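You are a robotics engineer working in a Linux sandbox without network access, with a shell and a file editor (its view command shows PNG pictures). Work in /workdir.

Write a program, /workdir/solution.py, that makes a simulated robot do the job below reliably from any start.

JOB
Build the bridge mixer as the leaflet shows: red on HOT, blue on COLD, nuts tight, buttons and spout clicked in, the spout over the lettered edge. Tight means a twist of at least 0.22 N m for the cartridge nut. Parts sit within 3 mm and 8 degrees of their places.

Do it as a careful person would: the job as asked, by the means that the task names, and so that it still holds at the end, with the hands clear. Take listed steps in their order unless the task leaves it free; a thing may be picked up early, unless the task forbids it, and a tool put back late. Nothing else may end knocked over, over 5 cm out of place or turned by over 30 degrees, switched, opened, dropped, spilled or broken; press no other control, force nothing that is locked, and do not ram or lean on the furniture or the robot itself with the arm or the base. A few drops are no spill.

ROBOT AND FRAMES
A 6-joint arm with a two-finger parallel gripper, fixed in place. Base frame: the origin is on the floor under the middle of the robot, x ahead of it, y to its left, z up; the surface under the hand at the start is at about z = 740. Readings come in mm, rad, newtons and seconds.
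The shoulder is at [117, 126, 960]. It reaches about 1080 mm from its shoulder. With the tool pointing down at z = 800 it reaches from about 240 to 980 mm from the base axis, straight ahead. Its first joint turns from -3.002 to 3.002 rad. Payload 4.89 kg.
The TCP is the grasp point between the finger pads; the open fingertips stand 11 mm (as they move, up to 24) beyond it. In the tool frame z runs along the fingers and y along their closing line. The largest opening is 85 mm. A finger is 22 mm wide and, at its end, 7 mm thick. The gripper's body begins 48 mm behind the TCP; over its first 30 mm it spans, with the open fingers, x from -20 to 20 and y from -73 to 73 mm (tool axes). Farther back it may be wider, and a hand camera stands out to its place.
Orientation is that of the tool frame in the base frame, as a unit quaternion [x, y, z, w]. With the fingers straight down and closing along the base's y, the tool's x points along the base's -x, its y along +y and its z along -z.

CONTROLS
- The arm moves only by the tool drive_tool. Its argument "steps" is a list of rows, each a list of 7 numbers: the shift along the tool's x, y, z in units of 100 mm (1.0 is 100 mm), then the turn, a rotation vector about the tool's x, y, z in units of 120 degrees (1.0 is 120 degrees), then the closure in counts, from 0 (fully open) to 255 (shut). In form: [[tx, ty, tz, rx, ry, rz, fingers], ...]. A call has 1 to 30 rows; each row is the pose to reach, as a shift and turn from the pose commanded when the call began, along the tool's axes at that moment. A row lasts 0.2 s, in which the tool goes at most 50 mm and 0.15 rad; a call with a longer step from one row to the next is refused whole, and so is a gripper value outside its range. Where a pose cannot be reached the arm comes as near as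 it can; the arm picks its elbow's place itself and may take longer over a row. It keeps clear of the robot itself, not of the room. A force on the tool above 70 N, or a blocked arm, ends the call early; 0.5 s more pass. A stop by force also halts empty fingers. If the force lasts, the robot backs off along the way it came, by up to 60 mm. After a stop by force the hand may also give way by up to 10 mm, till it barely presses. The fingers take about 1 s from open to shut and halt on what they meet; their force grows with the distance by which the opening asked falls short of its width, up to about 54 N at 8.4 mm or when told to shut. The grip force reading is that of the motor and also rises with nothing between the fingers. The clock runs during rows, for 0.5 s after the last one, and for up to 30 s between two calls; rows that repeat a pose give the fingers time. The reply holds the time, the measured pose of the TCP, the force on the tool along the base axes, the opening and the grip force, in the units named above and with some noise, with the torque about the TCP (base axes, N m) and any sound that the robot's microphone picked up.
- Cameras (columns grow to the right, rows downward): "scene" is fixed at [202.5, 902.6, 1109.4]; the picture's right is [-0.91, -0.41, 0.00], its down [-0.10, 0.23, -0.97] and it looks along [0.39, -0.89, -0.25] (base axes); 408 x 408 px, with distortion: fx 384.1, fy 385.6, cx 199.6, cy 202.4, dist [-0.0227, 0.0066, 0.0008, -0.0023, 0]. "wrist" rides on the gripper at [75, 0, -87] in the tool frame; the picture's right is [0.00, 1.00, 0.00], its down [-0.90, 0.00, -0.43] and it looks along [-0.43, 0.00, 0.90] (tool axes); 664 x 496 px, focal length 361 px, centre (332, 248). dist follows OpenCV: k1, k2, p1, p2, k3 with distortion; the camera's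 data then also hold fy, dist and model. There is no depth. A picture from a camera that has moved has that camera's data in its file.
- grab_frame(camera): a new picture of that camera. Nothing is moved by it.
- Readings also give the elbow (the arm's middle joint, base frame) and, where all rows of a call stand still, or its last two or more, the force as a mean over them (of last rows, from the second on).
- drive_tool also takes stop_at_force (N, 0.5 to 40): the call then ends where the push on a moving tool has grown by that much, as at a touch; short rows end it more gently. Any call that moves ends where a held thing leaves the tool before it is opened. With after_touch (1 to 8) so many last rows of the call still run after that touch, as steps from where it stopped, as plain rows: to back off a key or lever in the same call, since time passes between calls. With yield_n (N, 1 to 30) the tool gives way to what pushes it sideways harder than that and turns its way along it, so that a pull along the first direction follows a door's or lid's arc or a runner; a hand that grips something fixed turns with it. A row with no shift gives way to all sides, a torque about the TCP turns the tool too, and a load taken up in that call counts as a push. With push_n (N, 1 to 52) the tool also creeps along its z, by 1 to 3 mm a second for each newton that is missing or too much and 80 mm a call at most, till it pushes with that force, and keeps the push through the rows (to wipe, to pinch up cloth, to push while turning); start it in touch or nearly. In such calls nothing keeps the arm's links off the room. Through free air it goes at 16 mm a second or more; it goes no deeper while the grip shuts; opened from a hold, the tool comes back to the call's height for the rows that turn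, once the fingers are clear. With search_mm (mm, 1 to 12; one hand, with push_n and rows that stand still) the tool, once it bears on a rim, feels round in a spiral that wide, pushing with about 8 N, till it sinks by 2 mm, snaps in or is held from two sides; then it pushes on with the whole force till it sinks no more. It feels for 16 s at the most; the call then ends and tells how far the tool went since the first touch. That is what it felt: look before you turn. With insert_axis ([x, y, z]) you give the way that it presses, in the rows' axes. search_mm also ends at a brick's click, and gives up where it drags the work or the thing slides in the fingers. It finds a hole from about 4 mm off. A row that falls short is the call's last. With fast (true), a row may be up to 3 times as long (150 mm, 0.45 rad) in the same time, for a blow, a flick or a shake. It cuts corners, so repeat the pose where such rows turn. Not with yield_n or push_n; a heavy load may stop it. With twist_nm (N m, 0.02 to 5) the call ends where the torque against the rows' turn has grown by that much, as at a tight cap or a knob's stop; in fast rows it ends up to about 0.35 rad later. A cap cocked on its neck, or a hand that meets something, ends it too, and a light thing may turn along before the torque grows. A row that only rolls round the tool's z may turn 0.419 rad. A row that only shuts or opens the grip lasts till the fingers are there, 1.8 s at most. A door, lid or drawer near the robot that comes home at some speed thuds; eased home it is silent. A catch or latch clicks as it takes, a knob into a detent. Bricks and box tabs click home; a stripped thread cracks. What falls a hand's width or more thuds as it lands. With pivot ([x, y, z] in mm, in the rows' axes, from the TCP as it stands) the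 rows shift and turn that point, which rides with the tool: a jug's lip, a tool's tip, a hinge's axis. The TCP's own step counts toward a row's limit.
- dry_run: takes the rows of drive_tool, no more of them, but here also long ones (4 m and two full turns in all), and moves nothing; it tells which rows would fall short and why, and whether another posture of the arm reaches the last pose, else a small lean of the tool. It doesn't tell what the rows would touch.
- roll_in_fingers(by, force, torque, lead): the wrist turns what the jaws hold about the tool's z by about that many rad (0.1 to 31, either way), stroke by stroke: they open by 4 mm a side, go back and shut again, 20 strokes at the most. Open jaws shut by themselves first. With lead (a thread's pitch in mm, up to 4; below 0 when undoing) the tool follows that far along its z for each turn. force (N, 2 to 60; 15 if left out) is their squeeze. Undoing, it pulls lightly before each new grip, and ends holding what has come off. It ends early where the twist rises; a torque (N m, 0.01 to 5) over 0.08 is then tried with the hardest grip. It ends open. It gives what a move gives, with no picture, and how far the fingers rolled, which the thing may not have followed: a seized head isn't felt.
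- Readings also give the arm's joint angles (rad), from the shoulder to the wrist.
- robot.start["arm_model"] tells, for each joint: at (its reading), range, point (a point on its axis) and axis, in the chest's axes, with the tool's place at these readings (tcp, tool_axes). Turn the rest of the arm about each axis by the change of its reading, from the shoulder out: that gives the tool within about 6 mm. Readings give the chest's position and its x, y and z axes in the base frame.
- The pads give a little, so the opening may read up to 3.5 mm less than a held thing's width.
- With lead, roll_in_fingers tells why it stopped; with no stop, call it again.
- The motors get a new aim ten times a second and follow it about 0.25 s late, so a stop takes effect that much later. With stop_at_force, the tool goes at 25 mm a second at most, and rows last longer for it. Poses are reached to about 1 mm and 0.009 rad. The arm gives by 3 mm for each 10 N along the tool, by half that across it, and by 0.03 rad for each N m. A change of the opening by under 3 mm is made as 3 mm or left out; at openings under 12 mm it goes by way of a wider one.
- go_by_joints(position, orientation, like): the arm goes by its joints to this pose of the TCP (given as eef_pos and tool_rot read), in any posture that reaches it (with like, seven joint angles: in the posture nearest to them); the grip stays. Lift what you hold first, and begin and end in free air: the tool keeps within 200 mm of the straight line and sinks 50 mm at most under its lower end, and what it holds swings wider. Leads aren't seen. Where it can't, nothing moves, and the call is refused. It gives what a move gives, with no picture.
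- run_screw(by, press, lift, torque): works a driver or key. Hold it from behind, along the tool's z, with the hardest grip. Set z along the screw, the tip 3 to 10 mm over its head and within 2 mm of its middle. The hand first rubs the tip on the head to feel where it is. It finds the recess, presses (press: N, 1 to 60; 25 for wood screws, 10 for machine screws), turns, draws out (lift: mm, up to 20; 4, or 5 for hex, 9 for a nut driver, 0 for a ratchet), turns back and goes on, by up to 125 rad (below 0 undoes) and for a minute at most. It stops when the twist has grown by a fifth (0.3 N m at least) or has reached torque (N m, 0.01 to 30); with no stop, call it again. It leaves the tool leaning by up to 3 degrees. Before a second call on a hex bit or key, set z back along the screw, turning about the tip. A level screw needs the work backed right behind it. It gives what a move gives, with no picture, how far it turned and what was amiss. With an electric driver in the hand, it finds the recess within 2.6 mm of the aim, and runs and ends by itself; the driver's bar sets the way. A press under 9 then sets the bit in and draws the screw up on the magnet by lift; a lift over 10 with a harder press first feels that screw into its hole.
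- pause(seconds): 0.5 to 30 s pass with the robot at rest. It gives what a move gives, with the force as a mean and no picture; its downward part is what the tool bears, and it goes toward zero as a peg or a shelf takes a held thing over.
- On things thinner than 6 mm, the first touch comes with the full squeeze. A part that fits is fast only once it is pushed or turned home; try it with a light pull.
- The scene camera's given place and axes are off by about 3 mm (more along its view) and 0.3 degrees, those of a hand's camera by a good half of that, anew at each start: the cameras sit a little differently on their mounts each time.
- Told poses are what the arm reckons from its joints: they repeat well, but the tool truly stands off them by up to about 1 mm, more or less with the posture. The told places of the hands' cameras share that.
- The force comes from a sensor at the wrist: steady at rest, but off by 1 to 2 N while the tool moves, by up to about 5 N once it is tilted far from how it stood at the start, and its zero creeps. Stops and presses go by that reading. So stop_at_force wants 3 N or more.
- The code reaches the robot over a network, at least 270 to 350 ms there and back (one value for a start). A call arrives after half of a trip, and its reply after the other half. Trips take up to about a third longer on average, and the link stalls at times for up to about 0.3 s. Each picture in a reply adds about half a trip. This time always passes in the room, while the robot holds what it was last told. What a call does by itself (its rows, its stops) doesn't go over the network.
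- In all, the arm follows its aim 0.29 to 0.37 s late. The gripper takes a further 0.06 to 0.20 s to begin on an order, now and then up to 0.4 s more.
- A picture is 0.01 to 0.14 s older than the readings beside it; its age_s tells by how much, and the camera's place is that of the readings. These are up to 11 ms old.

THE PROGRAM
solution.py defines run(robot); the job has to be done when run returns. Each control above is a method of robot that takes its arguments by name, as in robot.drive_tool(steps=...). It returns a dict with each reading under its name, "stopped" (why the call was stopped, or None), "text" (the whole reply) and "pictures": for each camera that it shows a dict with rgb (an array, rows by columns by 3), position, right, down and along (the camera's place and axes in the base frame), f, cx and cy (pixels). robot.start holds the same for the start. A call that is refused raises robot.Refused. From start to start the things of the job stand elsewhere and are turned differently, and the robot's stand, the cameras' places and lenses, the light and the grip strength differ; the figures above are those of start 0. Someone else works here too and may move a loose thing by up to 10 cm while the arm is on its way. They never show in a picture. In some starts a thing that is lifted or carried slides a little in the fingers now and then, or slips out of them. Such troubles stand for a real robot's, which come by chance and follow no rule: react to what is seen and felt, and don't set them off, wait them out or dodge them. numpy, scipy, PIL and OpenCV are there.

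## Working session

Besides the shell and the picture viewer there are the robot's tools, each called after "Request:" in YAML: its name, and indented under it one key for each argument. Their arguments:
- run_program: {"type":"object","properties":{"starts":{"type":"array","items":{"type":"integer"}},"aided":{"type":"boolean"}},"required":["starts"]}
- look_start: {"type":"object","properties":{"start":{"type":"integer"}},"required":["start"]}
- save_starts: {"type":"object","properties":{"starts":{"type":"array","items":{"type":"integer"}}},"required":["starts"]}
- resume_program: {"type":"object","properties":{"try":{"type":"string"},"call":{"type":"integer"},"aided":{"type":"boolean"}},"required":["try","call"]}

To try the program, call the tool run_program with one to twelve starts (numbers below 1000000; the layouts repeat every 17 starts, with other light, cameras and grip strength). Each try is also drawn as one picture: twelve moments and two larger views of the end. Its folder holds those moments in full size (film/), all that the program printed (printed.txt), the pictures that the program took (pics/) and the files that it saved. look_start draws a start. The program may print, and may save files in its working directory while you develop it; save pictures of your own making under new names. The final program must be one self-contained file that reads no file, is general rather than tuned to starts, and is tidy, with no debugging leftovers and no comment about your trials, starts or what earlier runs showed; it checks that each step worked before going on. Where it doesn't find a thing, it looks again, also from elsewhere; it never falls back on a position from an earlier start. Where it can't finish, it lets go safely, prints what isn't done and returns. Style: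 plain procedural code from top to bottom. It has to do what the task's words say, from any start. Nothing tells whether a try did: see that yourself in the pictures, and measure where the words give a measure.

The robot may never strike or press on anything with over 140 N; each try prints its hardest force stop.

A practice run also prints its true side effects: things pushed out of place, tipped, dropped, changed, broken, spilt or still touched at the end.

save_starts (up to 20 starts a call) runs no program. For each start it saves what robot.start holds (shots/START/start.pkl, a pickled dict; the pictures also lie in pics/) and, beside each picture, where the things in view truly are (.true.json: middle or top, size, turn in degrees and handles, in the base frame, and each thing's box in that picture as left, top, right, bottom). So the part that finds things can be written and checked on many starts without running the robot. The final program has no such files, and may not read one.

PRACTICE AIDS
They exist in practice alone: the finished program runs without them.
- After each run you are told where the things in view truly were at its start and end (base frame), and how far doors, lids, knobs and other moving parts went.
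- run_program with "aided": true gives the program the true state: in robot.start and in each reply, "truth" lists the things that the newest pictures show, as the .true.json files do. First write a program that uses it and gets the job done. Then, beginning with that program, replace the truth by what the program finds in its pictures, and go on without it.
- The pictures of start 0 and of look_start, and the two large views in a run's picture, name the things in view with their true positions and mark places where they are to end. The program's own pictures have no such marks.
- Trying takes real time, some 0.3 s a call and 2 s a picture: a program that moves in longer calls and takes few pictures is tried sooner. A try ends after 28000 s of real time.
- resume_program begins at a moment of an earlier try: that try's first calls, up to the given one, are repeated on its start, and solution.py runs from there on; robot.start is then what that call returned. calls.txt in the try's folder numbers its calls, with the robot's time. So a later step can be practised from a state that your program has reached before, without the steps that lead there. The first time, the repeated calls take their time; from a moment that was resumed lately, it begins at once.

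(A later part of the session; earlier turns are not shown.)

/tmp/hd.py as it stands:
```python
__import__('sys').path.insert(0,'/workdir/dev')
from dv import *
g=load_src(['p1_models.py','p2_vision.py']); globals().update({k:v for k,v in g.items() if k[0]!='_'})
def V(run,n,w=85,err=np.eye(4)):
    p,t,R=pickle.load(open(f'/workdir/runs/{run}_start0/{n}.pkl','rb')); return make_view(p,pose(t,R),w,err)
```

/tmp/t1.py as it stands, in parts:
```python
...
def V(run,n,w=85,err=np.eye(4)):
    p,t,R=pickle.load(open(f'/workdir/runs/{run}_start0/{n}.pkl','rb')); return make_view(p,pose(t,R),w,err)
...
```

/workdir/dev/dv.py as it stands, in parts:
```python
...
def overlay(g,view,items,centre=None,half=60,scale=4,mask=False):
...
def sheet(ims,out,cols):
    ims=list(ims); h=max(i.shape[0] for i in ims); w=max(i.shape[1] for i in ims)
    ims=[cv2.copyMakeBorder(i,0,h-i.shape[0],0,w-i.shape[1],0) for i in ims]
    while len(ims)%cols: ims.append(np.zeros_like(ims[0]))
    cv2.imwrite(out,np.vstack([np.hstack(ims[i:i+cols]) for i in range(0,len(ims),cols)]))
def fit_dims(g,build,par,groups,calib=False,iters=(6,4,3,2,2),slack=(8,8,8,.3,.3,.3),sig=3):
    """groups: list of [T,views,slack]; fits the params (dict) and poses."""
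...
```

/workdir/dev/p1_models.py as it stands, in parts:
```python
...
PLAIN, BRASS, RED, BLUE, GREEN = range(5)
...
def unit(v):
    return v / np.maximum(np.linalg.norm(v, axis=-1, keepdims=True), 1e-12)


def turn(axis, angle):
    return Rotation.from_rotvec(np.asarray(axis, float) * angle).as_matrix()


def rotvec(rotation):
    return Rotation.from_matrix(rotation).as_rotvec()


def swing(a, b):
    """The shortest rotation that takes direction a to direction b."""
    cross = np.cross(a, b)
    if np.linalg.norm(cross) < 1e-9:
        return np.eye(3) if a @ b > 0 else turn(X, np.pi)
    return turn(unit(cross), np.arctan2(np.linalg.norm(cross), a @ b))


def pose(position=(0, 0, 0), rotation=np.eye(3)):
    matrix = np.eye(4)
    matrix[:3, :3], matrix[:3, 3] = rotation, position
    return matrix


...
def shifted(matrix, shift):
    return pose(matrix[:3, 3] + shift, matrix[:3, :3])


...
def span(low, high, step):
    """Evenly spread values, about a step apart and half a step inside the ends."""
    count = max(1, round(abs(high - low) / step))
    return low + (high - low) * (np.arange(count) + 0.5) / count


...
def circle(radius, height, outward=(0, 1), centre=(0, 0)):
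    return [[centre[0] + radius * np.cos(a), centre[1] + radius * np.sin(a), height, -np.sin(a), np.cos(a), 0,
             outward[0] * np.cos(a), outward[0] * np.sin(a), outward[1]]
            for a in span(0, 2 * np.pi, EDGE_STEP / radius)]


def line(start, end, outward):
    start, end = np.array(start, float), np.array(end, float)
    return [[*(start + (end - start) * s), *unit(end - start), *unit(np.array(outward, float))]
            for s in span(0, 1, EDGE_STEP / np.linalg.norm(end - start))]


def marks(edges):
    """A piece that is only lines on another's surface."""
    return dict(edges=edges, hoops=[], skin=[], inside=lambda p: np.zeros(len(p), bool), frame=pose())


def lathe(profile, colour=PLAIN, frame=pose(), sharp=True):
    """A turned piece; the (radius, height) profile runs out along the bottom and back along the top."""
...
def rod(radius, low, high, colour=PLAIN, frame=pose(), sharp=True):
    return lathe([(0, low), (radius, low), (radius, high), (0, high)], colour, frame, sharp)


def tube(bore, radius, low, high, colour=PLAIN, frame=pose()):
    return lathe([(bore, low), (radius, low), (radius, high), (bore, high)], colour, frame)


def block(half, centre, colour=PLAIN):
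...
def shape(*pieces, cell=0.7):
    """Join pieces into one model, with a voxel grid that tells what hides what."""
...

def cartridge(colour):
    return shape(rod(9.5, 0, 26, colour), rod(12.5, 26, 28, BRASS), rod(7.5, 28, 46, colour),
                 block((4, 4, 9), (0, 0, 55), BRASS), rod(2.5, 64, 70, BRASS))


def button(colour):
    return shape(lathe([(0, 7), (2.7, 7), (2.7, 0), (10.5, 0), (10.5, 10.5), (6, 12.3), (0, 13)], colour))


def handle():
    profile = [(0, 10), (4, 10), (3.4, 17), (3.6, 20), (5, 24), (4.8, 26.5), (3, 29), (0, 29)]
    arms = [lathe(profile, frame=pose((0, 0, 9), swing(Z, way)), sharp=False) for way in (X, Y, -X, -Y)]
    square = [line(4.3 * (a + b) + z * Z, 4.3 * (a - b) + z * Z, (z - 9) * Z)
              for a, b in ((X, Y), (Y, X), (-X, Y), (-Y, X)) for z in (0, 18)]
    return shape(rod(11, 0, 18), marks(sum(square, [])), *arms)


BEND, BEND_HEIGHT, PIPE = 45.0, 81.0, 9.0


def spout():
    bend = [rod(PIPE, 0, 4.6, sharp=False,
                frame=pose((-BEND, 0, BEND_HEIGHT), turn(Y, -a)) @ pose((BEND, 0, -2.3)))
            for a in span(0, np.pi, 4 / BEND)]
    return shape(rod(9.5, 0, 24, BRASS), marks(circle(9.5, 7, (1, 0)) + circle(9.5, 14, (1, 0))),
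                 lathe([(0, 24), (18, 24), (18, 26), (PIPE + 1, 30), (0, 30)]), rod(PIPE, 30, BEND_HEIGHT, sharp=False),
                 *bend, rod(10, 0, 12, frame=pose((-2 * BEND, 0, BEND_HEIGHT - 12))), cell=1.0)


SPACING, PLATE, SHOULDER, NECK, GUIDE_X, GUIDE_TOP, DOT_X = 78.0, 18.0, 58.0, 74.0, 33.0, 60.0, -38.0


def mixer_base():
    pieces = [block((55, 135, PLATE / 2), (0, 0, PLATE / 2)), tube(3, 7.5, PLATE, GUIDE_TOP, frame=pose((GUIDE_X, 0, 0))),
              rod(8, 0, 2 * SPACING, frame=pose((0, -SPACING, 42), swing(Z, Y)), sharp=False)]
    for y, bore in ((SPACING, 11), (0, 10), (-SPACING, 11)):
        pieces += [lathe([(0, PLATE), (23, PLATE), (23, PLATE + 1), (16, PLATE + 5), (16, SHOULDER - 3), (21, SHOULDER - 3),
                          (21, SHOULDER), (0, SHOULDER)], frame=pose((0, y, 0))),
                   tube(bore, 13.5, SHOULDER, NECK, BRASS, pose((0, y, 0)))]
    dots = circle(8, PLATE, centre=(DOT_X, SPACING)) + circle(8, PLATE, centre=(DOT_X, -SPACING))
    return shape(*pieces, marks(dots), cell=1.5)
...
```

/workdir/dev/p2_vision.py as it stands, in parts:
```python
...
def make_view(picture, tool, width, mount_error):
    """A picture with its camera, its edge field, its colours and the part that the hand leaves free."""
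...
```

View /tmp/a.png

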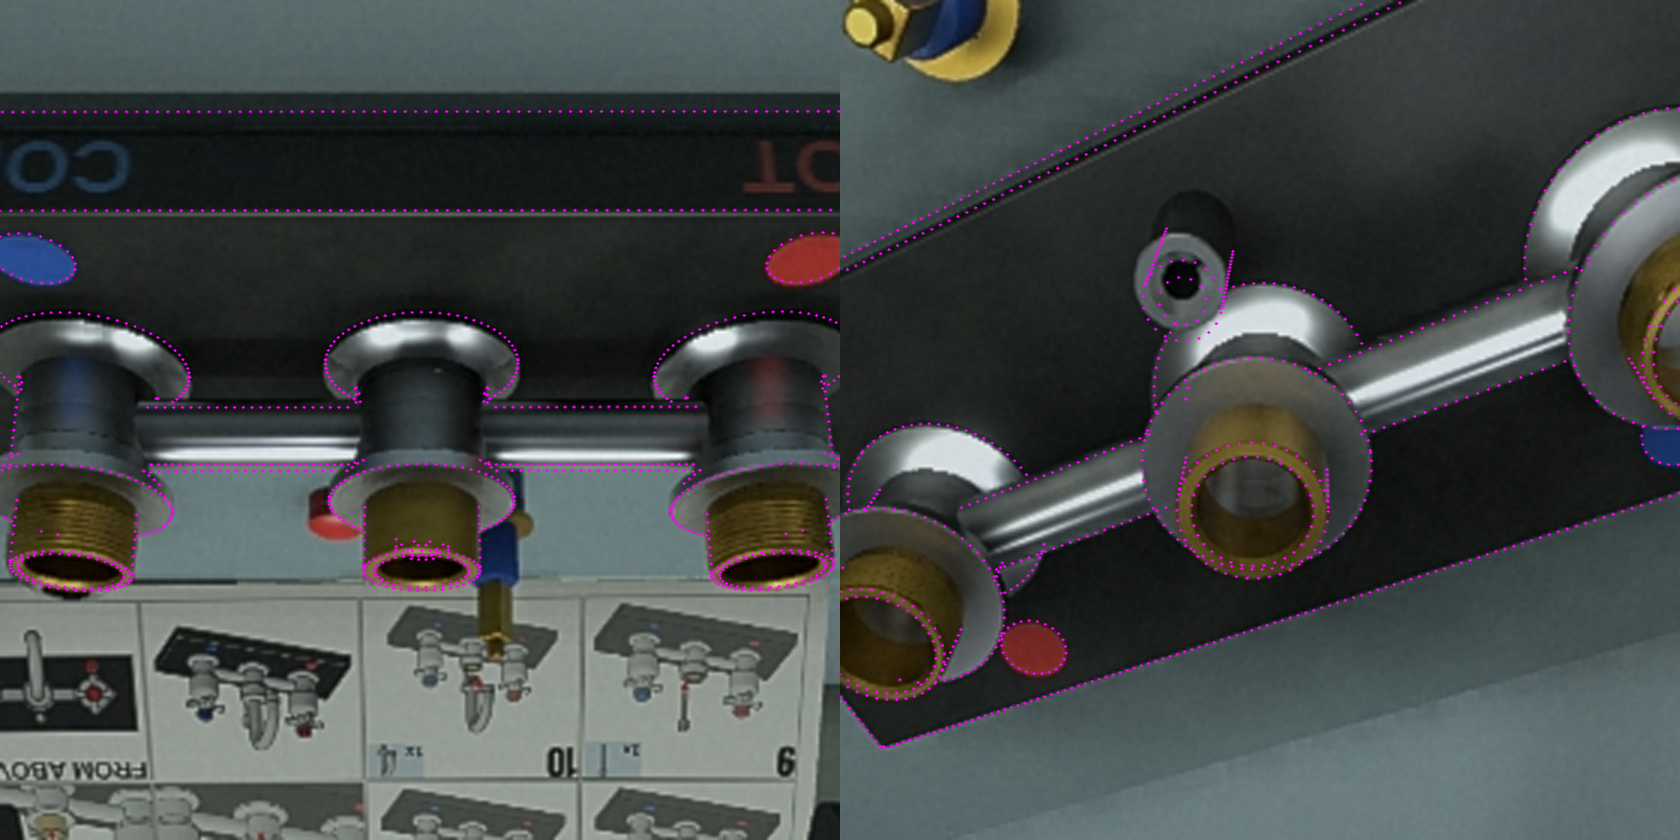

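```bash
cd /workdir; cat /tmp/hd.py > /tmp/t1.py; cat >> /tmp/t1.py <<'E'
err=pickle.load(open('/tmp/err1.pkl','rb')); ims=[]
def W(n,run='004'): return [V(run,n+'_top',err=err),V(run,n+'_obl',err=err)]
FL=(3,3,.3,.01,.01,.3); FR=(8,8,8,.3,.3,.3)
def go(build,par,G,half=50,**k):
    m,_=fit_dims(g,build,par,G,**k)
    for T,vs,_ in G:
        for v in vs[-2:]: ims.append(cv2.resize(overlay(g,v,[(m,T)],half=half,scale=4),(400,400),interpolation=cv2.INTER_AREA))
b=lambda r1,z1,rf,z2,r2,z3,hs,z4,rp: shape(rod(r1, 0, z1, 3), rod(rf, z1, z2, BRASS), rod(r2, z2, z3, 3),block((hs, hs, (z4-z3)/2), (0, 0, (z4+z3)/2), BRASS), rod(rp, z4, 70, BRASS))
go(b,dict(r1=9.5,z1=26,rf=12.5,z2=28,r2=7.5,z3=46,hs=4,z4=64,rp=2.5),[[pose((696,7,752),turn(Z,np.radians(35))),[V('003','cold_obl',err=err),V('003','base_side',err=err)]+W('bluec'),FL]],70)
b=lambda r,h,rb,t: shape(lathe([(14, 0), (r, 0), (r, h), (rb, h), (rb, t), (14, t)], BRASS))
go(b,dict(r=17,h=16,rb=8,t=13),[[pose((462,-165,740)),W('nut'),FL]])
b=lambda r,z1,r2,r3,r4,rb,t: shape(lathe([(18.5, 0), (r, 0), (r, z1), (r2, 26.5), (r3, 31), (r4, 34), (rb, 34), (rb, t), (18.5, 24)]))
go(b,dict(r=21,z1=22,r2=19.5,r3=15,r4=10,rb=8,t=26),[[pose((569,367,740)),W('shroud'),FL],[pose((610,-93,950.3-782.4+752)),[V('007','h_shroud',41.2,err)],(2,2,1,.02,.02,.1)]],80)
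def b(rh,hs,za,r1,r2,r3,r4,r5,r6,L):
    profile = [(0, 10), (r1, 10), (r2, 17), (r3, 20), (r4, 24), (r5, 26.5), (r6, L), (0, L)]
    arms = [lathe(profile, frame=pose((0, 0, za), swing(Z, way)), sharp=False) for way in (X, Y, -X, -Y)]
    square = [line(hs * (a + b) + z * Z, hs * (a - b) + z * Z, (z - 9) * Z) for a, b in ((X, Y), (Y, X), (-X, Y), (-Y, X)) for z in (0, 18)]
    return shape(rod(rh, 0, 18), marks(sum(square, [])), *arms)
go(b,dict(rh=11,hs=4.3,za=9,r1=4,r2=3.4,r3=3.6,r4=5,r5=4.8,r6=3,L=29),[[pose((627,250,752),turn(Z,np.radians(15))),W('handle'),FL],[pose((610,-93,873),turn(Z,0)),[V('007','o_handle',35.7,err)],(2,2,2,.03,.03,.1)]],90)
b=lambda r,h,z2:shape(lathe([(0, 7), (2.7, 7), (2.7, 0), (r, 0), (r, h), (6, z2), (0, 13)], BLUE))
go(b,dict(r=10.5,h=10.5,z2=12.3),[[pose((788,186,752)),W('bb'),FL]],35)
b=lambda rb,r,h,z1,z2:shape(tube(rb, r, 0, h, GREEN), marks(circle(r, z1, (1, 0)) + circle(r, z2, (1, 0))))
go(b,dict(rb=2.7,r=8.8,h=17,z1=6,z2=10),[[pose((807,-318,752)),[V('004','rod_obl',err=err)]+W('lim'),FL]],35)
b=lambda rb,r,h:shape(tube(rb, r, 0, h))
go(b,dict(rb=14.5,r=18,h=16),[[pose((783,235,752)),W('ring'),FL]])
b=lambda r,z1,rk,z2,r2,hr,hb,hh:shape(rod(r, 0, z1), lathe([(0, z1), (rk, z1), (rk, z2), (r2, 83), (0, 83)]),tube(hb,hr,0,hh))
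go(b,dict(r=2.7,z1=65,rk=7,z2=81,r2=5,hr=11,hb=4,hh=25),[[pose((785,-215,752)),[V('003','cold_obl',err=err),V('004','lim_obl',err=err),V('004','rod_obl',err=err)],FL]],90)
sheet(ims,'/tmp/a.png',5)
E
time python3 /tmp/t1.py
```

```text
{'r1': 9.23, 'z1': 26.47, 'rf': 12.71, 'z2': 27.08, 'r2': 7.29, 'z3': 45.4, 'hs': 3.69, 'z4': 63.51, 'rp': 2.43}
   [696.08   6.85 751.64] [ 0.2 -0.2 33.9] [0.71 0.76]
{'r': 16.95, 'h': 16.34, 'rb': 8.02, 't': 13.58}
   [ 461.8  -165.53  739.99] [0.1 0.2 0.2] [0.78 1.  ]
{'r': 20.94, 'z1': 22.13, 'r2': 19.92, 'r3': 14.74, 'r4': 10.0, 'rb': 8.17, 't': 26.09}
   [569.12 366.88 739.74] [0.  0.2 0.9] [0.67 1.  ]
   [610.08 -94.42 918.43] [-0.5 -0.9 -0.1] [0.73 1.  ]
{'rh': 11.04, 'hs': 4.21, 'za': 9.01, 'r1': 3.78, 'r2': 4.07, 'r3': 4.1, 'r4': 6.2, 'r5': 5.03, 'r6': 2.76, 'L': 28.89}
   [627.03 249.71 752.06] [ 0.3 -0.2 15.2] [0.64 1.  ]
   [609.88 -93.46 872.3 ] [-0.1 -0.3 -0. ] [0.63 1.  ]
{'r': 10.45, 'h': 10.44, 'z2': 12.3}
   [788.04 185.67 752.31] [-0.  -0.3 -0.4] [0.82 1.  ]
{'rb': 2.92, 'r': 8.98, 'h': 16.29, 'z1': 6.21, 'z2': 9.27}
   [ 806.69 -318.39  752.44] [ 0.3 -0.8  2.7] [0.75 0.99]
{'rb': 14.75, 'r': 17.73, 'h': 15.63}
   [782.7  234.8  752.76] [0.5 0.6 9. ] [0.66 1.  ]
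{'r': 2.98, 'z1': 65.37, 'rk': 6.98, 'z2': 80.89, 'r2': 4.89, 'hr': 10.9, 'hb': 3.81, 'hh': 24.11}
   [ 784.91 -215.55  752.3 ] [-0. -0.  0.] [0.73 0.46]
real	0m9.002s
user	0m9.108s
sys	0m0.095s
```

View /tmp/a.png

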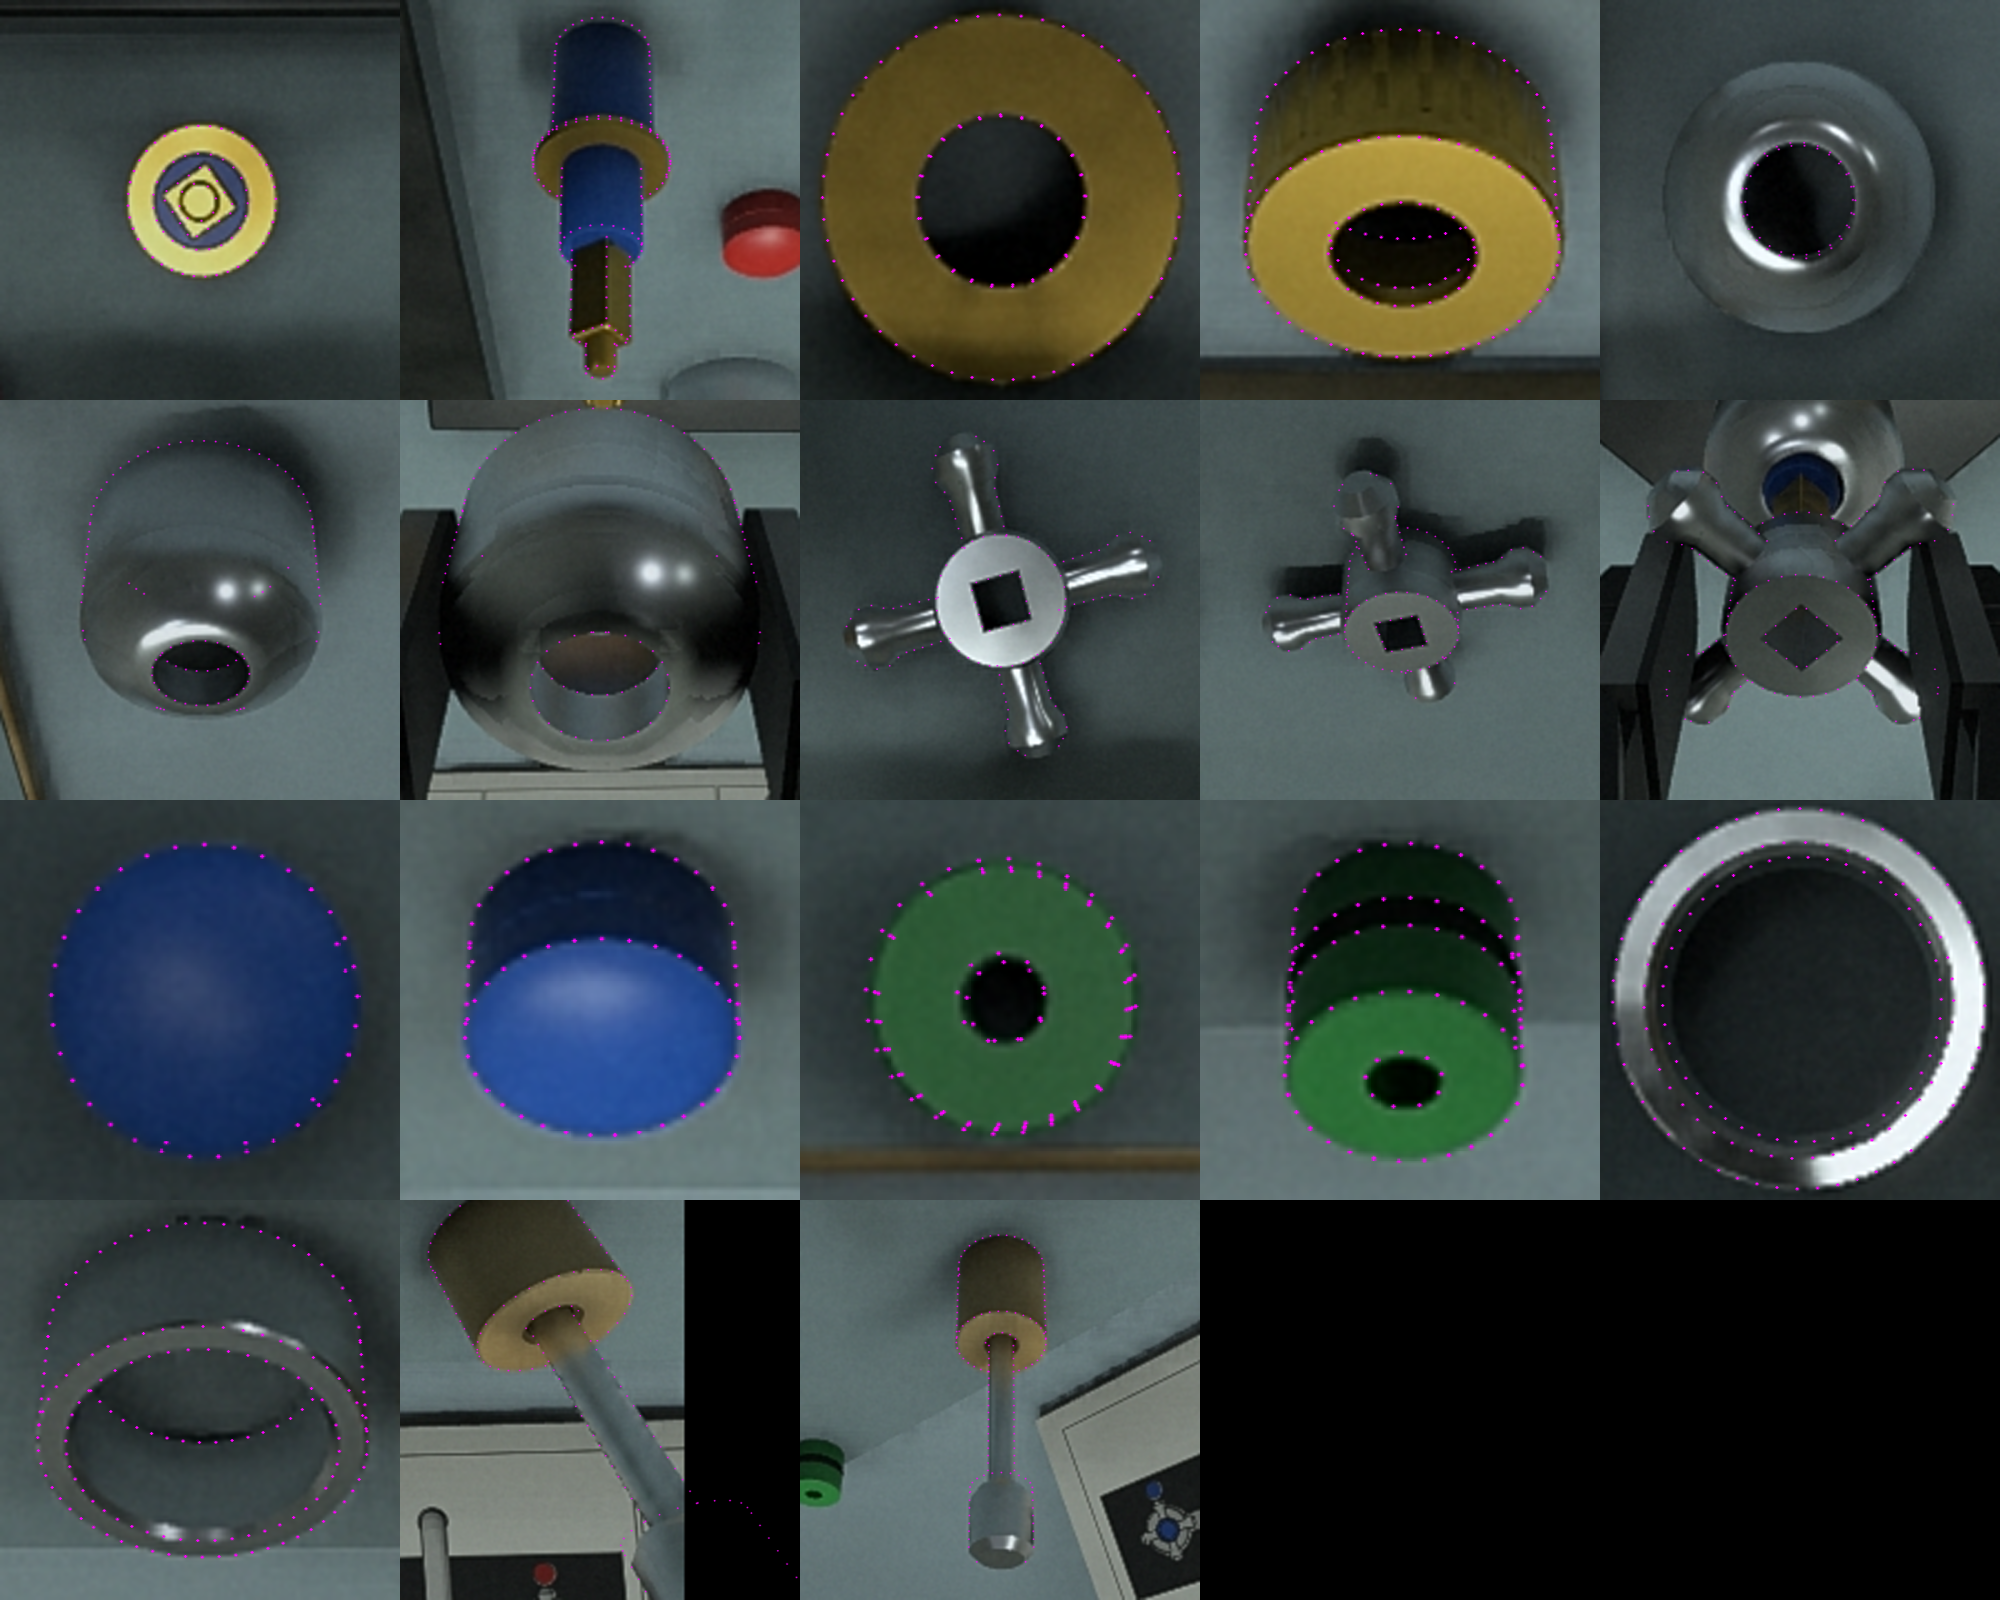

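```bash
cd /workdir; python3 - <<'E'
s=open('dev/p1_models.py').read()
a=s.index('def cartridge(colour):'); 
s=s[:a]+'''def cartridge(colour):
    return shape(rod(9.2, 0, 26, colour), rod(12.6, 26, 27.4, BRASS), rod(7.3, 27.4, 45.5, colour),
                 block((3.8, 3.8, 9), (0, 0, 54.6), BRASS), rod(2.4, 63.6, 70, BRASS))


def button(colour):
    return shape(lathe([(0, 7), (2.7, 7), (2.7, 0), (10.5, 0), (10.5, 10.6), (6, 12.3), (0, 13)], colour))


def handle():
    profile = [(0, 10), (3.8, 10), (4.1, 20), (6, 24), (5, 26.5), (2.8, 29), (0, 29)]
    arms = [lathe(profile, frame=pose((0, 0, 9), swing(Z, way)), sharp=False) for way in (X, Y, -X, -Y)]
    square = [line(4.2 * (a + b) + z * Z, 4.2 * (a - b) + z * Z, (z - 9) * Z)
              for a, b in ((X, Y), (Y, X), (-X, Y), (-Y, X)) for z in (0, 18)]
    return shape(rod(11, 0, 18), marks(sum(square, [])), *arms)


BEND, BEND_HEIGHT, PIPE = 45.0, 81.0, 9.0


def spout():
    bend = [rod(PIPE, 0, 4.6, sharp=False,
                frame=pose((-BEND, 0, BEND_HEIGHT), turn(Y, -a)) @ pose((BEND, 0, -2.3)))
            for a in span(0, np.pi, 4 / BEND)]
    return shape(rod(9.5, 0, 24, BRASS), marks(circle(9.5, 7, (1, 0)) + circle(9.5, 14, (1, 0))),
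                 lathe([(0, 24), (18, 24), (18, 26), (PIPE + 1, 30), (0, 30)]), rod(PIPE, 30, BEND_HEIGHT, sharp=False),
                 *bend, rod(10, 0, 12, frame=pose((-2 * BEND, 0, BEND_HEIGHT - 12))), cell=1.0)


SPACING, PLATE, SHOULDER, NECK, GUIDE_X, GUIDE_TOP, DOT_X = 78.0, 21.7, 57.7, 74.0, 32.4, 56.3, -39.8


def mixer_base():
    plate = block((54.5, 134.3, PLATE / 2), (0, 0, PLATE / 2))
    plate["edges"] = [edge for edge in plate["edges"] if edge[8] > 0]
    pieces = [plate, tube(3.9, 6.8, PLATE, GUIDE_TOP, frame=pose((GUIDE_X, 0, 0))),
              rod(7.2, 0, 2 * SPACING, frame=pose((0, -SPACING, 41.4), swing(Z, Y)), sharp=False)]
    column = [(0, PLATE), (22.6, PLATE), (22.6, PLATE + 1), (17.3, PLATE + 3), (15.3, PLATE + 6), (15.3, SHOULDER - 7),
              (21, SHOULDER - 2), (21, SHOULDER), (0, SHOULDER)]
    for y, bore in ((SPACING, 11.3), (0, 10.4), (-SPACING, 11.3)):
        pieces += [lathe(column, frame=pose((0, y, 0))), tube(bore, 13, SHOULDER, NECK, BRASS, pose((0, y, 0)))]
    dots = circle(8, PLATE, centre=(DOT_X, SPACING)) + circle(8, PLATE, centre=(DOT_X, -SPACING))
    return shape(*pieces, marks(dots), cell=1.5)


def build_shapes():
    return {
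        "red cartridge": cartridge(RED),
        "blue cartridge": cartridge(BLUE),
        "nut": shape(lathe([(14, 0), (17, 0), (17, 16.2), (8, 16.2), (8, 13.5), (14, 13.5)], BRASS)),
        "shroud": shape(lathe([(18.5, 0), (21, 0), (21, 22), (19.9, 26.5), (14.8, 31), (10, 34), (8.1, 34), (8.1, 26),
                               (18.5, 24)])),
        "handle": handle(),
        "red button": button(RED),
        "blue button": button(BLUE),
        "limiter": shape(tube(2.9, 9, 0, 16.6, GREEN), marks(circle(9, 6.7, (1, 0)) + circle(9, 9.8, (1, 0)))),
        "ring": shape(tube(14.7, 17.8, 0, 16)),
        "lift rod": shape(rod(3, 0, 65.5), lathe([(0, 65.5), (7, 65.5), (7, 81), (4.9, 83), (0, 83)])),
        "spout": spout(),
        "base": mixer_base(),
    }


'''
open('dev/p1_models.py','w').write(s)
E
cat > dev/p3_arm.py <<'E'
# ---------------------------------------------------------------- the arm

DOWN = np.diag([-1.0, 1.0, -1.0])
CAMERA = pose((75, 0, -87), np.array([[0, -0.903, -0.4296], [1, 0, 0], [0, -0.4296, 0.903]]))
UPPER_ARM, FOREARM, SIDE_STEP, WRIST_STEP, HAND_LENGTH = 425.0, 392.2, 134.0, 100.0, 242.0
ROLL_LIMIT, OPEN, SHUT, FULL_WIDTH = 2.95, 0, 255, 85.3

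arm = SimpleNamespace()


def start_arm(robot):
    arm.robot, arm.grip, arm.mount_error = robot, OPEN, pose()
    arm.shoulder = np.array(robot.start["chest position"], float) + robot.start["arm_model"]["point"][0]
    take_reading(robot.start)
    arm.aim = arm.tool


def take_reading(reply):
    arm.reply = reply
    arm.tool = pose(reply["eef_pos"], Rotation.from_quat(reply["tool_rot"]).as_matrix())
    arm.width, arm.roll = reply["grip_width"], reply["joint angles"][-1]
    arm.force = np.array(reply["contact_force"], float)


def posture(tool):
    """Reach to spare, first and last joint angle, and the places of the wrist's joints and the elbow."""
    wrist = tool[:3, 3] - HAND_LENGTH * tool[:3, 2] - arm.shoulder
    radius = max(np.hypot(wrist[0], wrist[1]), SIDE_STEP + 1)
    heading = np.arctan2(wrist[1], wrist[0]) - np.arcsin(SIDE_STEP / radius)
    ahead, left = turn(Z, heading)[:, :2].T
    link = np.cross(tool[:3, 2], left)
    inner = wrist - WRIST_STEP * unit(link)
    end = inner - SIDE_STEP * left
    length = np.linalg.norm(end)
    rise = np.arctan2(end[2], end @ ahead) + np.arccos(
        np.clip((UPPER_ARM ** 2 + length ** 2 - FOREARM ** 2) / (2 * UPPER_ARM * length), -1, 1))
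    elbow = UPPER_ARM * (np.cos(rise) * ahead + np.sin(rise) * Z)
    spare = min(UPPER_ARM + FOREARM - 6 - length, length - 230, radius - 270, 500 * (np.linalg.norm(link) - 0.4))
    roll = np.arctan2(left @ tool[:3, 0], left @ tool[:3, 1])
    return SimpleNamespace(spare=spare, heading=heading, roll=roll,
                           joints=arm.shoulder + np.array([wrist, inner, end, elbow]))


def within_reach(tool, margin=0):
    stance = posture(tool)
    return stance.spare > margin and abs(stance.roll) < ROLL_LIMIT


def drawn_in(tool):
    """The pose, drawn toward the shoulder as far as is needed to reach it."""
    inward = unit((arm.shoulder - tool[:3, 3]) * [1, 1, 0])
    far = np.linalg.norm((tool[:3, 3] - arm.shoulder)[:2]) > 600
    for distance in range(0, 200, 10):
        moved = shifted(tool, inward * distance * (1 if far else -1))
        if posture(moved).spare > 2:
            return moved
    return tool


def lean_and_yaw(rotation):
    lean = swing(-Z, rotation[:, 2])
    return rotvec(lean), rotvec(lean.T @ rotation @ DOWN)[2]


def between(start, end, step=45.0, angle=0.135):
    """Poses along the straight way, turning the way round that the last joint allows."""
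    (lean0, yaw0), (lean1, yaw1) = lean_and_yaw(start[:3, :3]), lean_and_yaw(end[:3, :3])
    first, last = posture(start), posture(end)
    by_joints = last.heading - first.heading - last.roll + first.roll
    yaw = yaw1 - yaw0 + 2 * np.pi * np.round((by_joints - yaw1 + yaw0) / (2 * np.pi))
    shift = end[:3, 3] - start[:3, 3]
    count = int(np.ceil(max(np.linalg.norm(shift) / step, (abs(yaw) + np.linalg.norm(lean1 - lean0)) / angle, 1e-3)))
    return [pose(start[:3, 3] + s * shift, turn(lean0 + s * (lean1 - lean0), 1) @ turn(Z, yaw0 + s * yaw) @ DOWN)
            for s in np.arange(1, count + 1) / count]


def drive(poses, **options):
    """Send poses as rows, and keep track of the pose that is commanded. Returns why it stopped, or None."""
    for first in range(0, len(poses), 30):
        batch = poses[first:first + 30]
        steps = [np.linalg.inv(arm.aim) @ p for p in batch]
        rows = [[*map(float, s[:3, 3] / 100), *map(float, rotvec(s[:3, :3]) / np.radians(120)), arm.grip] for s in steps]
        take_reading(arm.robot.drive_tool(steps=rows, **options))
        along = arm.tool[:3, 2]
        give = 0.15 * (arm.force + along * (along @ arm.force)) * (np.linalg.norm(arm.force) > 4)
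        shift = arm.tool[:3, 3] - give - batch[-1][:3, 3]
        twist = rotvec(arm.tool[:3, :3] @ batch[-1][:3, :3].T)
        arm.aim = pose(batch[-1][:3, 3] + shift * (0.35 if np.linalg.norm(shift) < 1.7 else 1),
                       turn(twist, 0.2 if np.linalg.norm(twist) < 0.014 else 1) @ batch[-1][:3, :3])
        if arm.reply["stopped"]:
            return arm.reply["stopped"]
    return None


def go(*stops, brisk=False, **options):
    """Move through these poses in straight lines."""
    poses = []
    for start, end in zip((arm.aim, *stops), stops):
        poses += between(start, end, 70, 0.3) if brisk else between(start, end)
    if brisk:
        poses[-1:] = between([arm.aim, *poses][-2], poses[-1], 35, 0.15)
        options["fast"] = True
    return drive(poses, **options)


def closure(width):
    return int(np.clip(round(3 * (FULL_WIDTH - width)), OPEN, SHUT))


def set_grip(counts):
    arm.grip = counts
    drive([arm.aim])


def look():
    picture = arm.robot.grab_frame(camera="wrist")["pictures"]["wrist"]
    return make_view(picture, arm.tool, arm.width, arm.mount_error)


def viewpoint(target, distance, pixel, rotation):
    """The tool pose from which the target shows this far off the picture's middle, in focal lengths."""
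    ray = rotation @ CAMERA[:3, :3] @ unit(np.array([*pixel, 1.0]))
    return pose(target - distance * ray - rotation @ CAMERA[:3, 3], rotation)


E
cat > dev/collect.py <<'E'
import pickle,time
LOG=[]
def shot(tag):
    r=arm.robot.grab_frame(camera="wrist"); p=dict(r['pictures']['wrist']); p['rgb']=cv2.imencode('.png',p['rgb'])[1]
    LOG.append((tag,p,arm.tool,arm.width,r.get('truth')))
    t=r.get('truth'); t=t['things'] if isinstance(t,dict) else t
    for x in t or []: TH[(x['name'],tuple(x['centre']))]=x
TH={}
def stand(target,dist,pixel,yaw=0,leans=(0,12,24,36)):
    for lean in leans:
        T=viewpoint(np.array(target,float),dist,pixel,turn(Z,yaw)@turn(Y,-np.radians(lean))@DOWN)
        if within_reach(T,3): return T
    print('no stand',target); return drawn_in(T)
def gob(T):
    s=go(T,brisk=True)
    e=np.linalg.norm(arm.tool[:3,3]-T[:3,3])
    if s or e>2 or abs(posture(arm.tool).roll-arm.roll)>0.02: print('off',s,round(e,1),T[:3,3].round(),posture(T).spare,posture(arm.tool).roll,arm.roll)
def run(robot):
    t0=time.time(); start_arm(robot)
    gob(stand((700,50,770),470,(0,-0.25))); shot('over')
    b=[x for x in TH.values() if x['name']=='mixer base'][0]['centre']; B=np.array([b[0],b[1],752.])
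    for yaw,lean,d in ((0,0,300),(2.1,0,250),(1.0,25,270),(-1.0,25,270),(-2.1,0,250),(0,-15,240)):
        gob(stand(B+[0,0,60],d,(0,-0.2),yaw,(lean,))); shot('cal')
    for i,x in enumerate((-150,40,220)):
        for y in (-420,-205,10,225,440)[::(-1)**i]:
            gob(stand(B+[x,y,0],330,(0,-0.22))); shot('survey')
    parts=[x for x in TH.values() if not x['name'].startswith('mixer')]
    hard=[x for x in parts if x['tilt']>2 or x['name'] in('swan-neck spout','lift rod','spout ring')]
    for x in sorted(hard,key=lambda x:x['centre'][1]):
        c=np.array(x['centre']); yaw=np.arctan2(c[1],c[0]-60); d=260 if x['name']=='swan-neck spout' else 200
        for px in ((-0.33,-0.35),(0.33,-0.1)):
            T=stand(c,d,px,yaw); T[2,3]=max(T[2,3],915 if any(p['name']=='swan-neck spout' and p['tilt']<10 for p in parts) else 860)
            gob(T); shot('close '+x['name']+' %d %d'%tuple(c[:2]))
    pickle.dump((LOG,list(TH.values())),open('data.pkl','wb'))
    print([(x['centre'],x['size'],x['yaw'],x['tilt'],x['foot_top_z']) for x in TH.values() if x['name']=='mixer leaflet'],B,len(parts),time.time()-t0)
E
cat dev/p1_models.py dev/p2_vision.py dev/p3_arm.py dev/collect.py > solution.py
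```

```text
(no output)
```

Request:
run_program:
  starts: [1,11]
  aided: true

```text
start 1: the program ran to its end; ended at 95 s after 72 calls; force stops 0; side effects: none; picture: runs/008_start1/film.png
truly, at the start (base frame, mm): red cartridge middle [618.0, -317.0, 775.0], turned 173.0 degrees; tap shroud middle [636.0, 415.0, 757.0], turned -126.0 degrees; cross handle middle [740.0, 385.0, 757.0], turned -164.0 degrees; blue cartridge middle [749.0, 159.0, 787.0], turned 155.0 degrees; tap shroud middle [849.0, -14.0, 769.0], turned -111.0 degrees; cross handle middle [799.0, -319.0, 752.0], turned 35.0 degrees; flow limiter middle [660.0, -219.0, 760.0], turned 110.0 degrees; spout ring middle [852.0, 394.0, 748.0], turned -168.0 degrees; lift rod middle [835.0, -165.0, 793.0], turned -90.0 degrees; cartridge nut middle [537.0, 267.0, 755.0], turned -24.0 degrees; red button middle [784.0, -39.0, 758.0], turned -92.0 degrees; cartridge nut middle [539.0, -209.0, 755.0], turned 107.0 degrees; blue button middle [723.0, 223.0, 758.0], turned -34.0 degrees; swan-neck spout middle [838.0, 286.0, 819.0], turned 0.0 degrees; mixer base middle [660.0, 35.0, 789.0], turned -90.0 degrees; mixer board middle [710.0, 35.0, 758.0], turned -90.0 degrees
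truly, at the end (base frame, mm): red cartridge middle [618.0, -317.0, 775.0], turned 173.0 degrees; tap shroud middle [636.0, 415.0, 757.0], turned -126.0 degrees; cross handle middle [740.0, 385.0, 757.0], turned -164.0 degrees; blue cartridge middle [749.0, 159.0, 787.0], turned 155.0 degrees; tap shroud middle [849.0, -14.0, 769.0], turned -111.0 degrees; cross handle middle [799.0, -319.0, 752.0], turned 35.0 degrees; flow limiter middle [660.0, -219.0, 760.0], turned 110.0 degrees; spout ring middle [852.0, 394.0, 748.0], turned -168.0 degrees; lift rod middle [835.0, -165.0, 793.0], turned -90.0 degrees; cartridge nut middle [537.0, 267.0, 755.0], turned -24.0 degrees; cartridge nut middle [539.0, -209.0, 755.0], turned 107.0 degrees; blue button middle [723.0, 223.0, 758.0], turned -34.0 degrees; swan-neck spout middle [838.0, 286.0, 819.0], turned 0.0 degrees; mixer leaflet middle [993.0, 35.0, 873.0], turned -88.0 degrees; mixer board middle [710.0, 35.0, 758.0], turned -90.0 degrees; mixer base middle [660.0, 35.0, 789.0], turned -90.0 degrees
off None 2.3 [ 873. -286.  915.] 34.90073428070491 -0.08583514824341017 -0.087
off None 2.0 [ 524. -271.  915.] 233.8776904324484 -0.37793473921753157 -0.379
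[([993.0, 35.0, 873.0], [420.0, 193.0, 265.0], -88.0, 0, [740.0, 1005.0])] [660.  35. 752.] 14 72.70340323448181

start 11: the program ran to its end; ended at 87 s after 64 calls; force stops 0; side effects: none; picture: runs/008_start11/film.png
truly, at the start (base frame, mm): red cartridge middle [688.0, -356.0, 775.0], turned -54.0 degrees; tap shroud middle [675.0, 323.0, 762.0], turned -144.0 degrees; cross handle middle [909.0, 260.0, 761.0], turned 163.0 degrees; blue cartridge middle [914.0, 124.0, 787.0], turned -55.0 degrees; tap shroud middle [985.0, -142.0, 769.0], turned 51.0 degrees; cross handle middle [838.0, -369.0, 753.0], turned 103.0 degrees; spout ring middle [954.0, 334.0, 756.0], turned 95.0 degrees; lift rod middle [985.0, -215.0, 793.0], turned -90.0 degrees; cartridge nut middle [657.0, -91.0, 748.0], turned 70.0 degrees; red button middle [933.0, -234.0, 758.0], turned 77.0 degrees; cartridge nut middle [659.0, -281.0, 748.0], turned -164.0 degrees; blue button middle [946.0, 41.0, 758.0], turned -45.0 degrees; swan-neck spout middle [1050.0, 308.0, 754.0], turned 134.0 degrees; mixer base middle [810.0, -15.0, 789.0], turned -90.0 degrees; mixer board middle [860.0, -15.0, 758.0], turned -90.0 degrees
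truly, at the end (base frame, mm): red cartridge middle [688.0, -356.0, 775.0], turned -54.0 degrees; tap shroud middle [675.0, 323.0, 762.0], turned -144.0 degrees; cross handle middle [909.0, 260.0, 761.0], turned 163.0 degrees; blue cartridge middle [914.0, 124.0, 787.0], turned -55.0 degrees; tap shroud middle [985.0, -142.0, 769.0], turned 51.0 degrees; cross handle middle [838.0, -369.0, 753.0], turned 103.0 degrees; spout ring middle [954.0, 334.0, 756.0], turned 95.0 degrees; lift rod middle [985.0, -215.0, 793.0], turned -90.0 degrees; cartridge nut middle [657.0, -91.0, 748.0], turned 70.0 degrees; red button middle [933.0, -234.0, 758.0], turned 77.0 degrees; cartridge nut middle [659.0, -281.0, 748.0], turned -164.0 degrees; blue button middle [946.0, 41.0, 758.0], turned -45.0 degrees; swan-neck spout middle [1050.0, 308.0, 754.0], turned 134.0 degrees; mixer board middle [860.0, -15.0, 758.0], turned -90.0 degrees; mixer leaflet middle [1144.0, -17.0, 873.0], turned -92.0 degrees; mixer base middle [810.0, -15.0, 789.0], turned -90.0 degrees
[([1144.0, -17.0, 873.0], [420.0, 193.0, 265.0], -92.0, 0, [740.0, 1005.0])] [810. -15. 752.] 14 65.65588784217834
```

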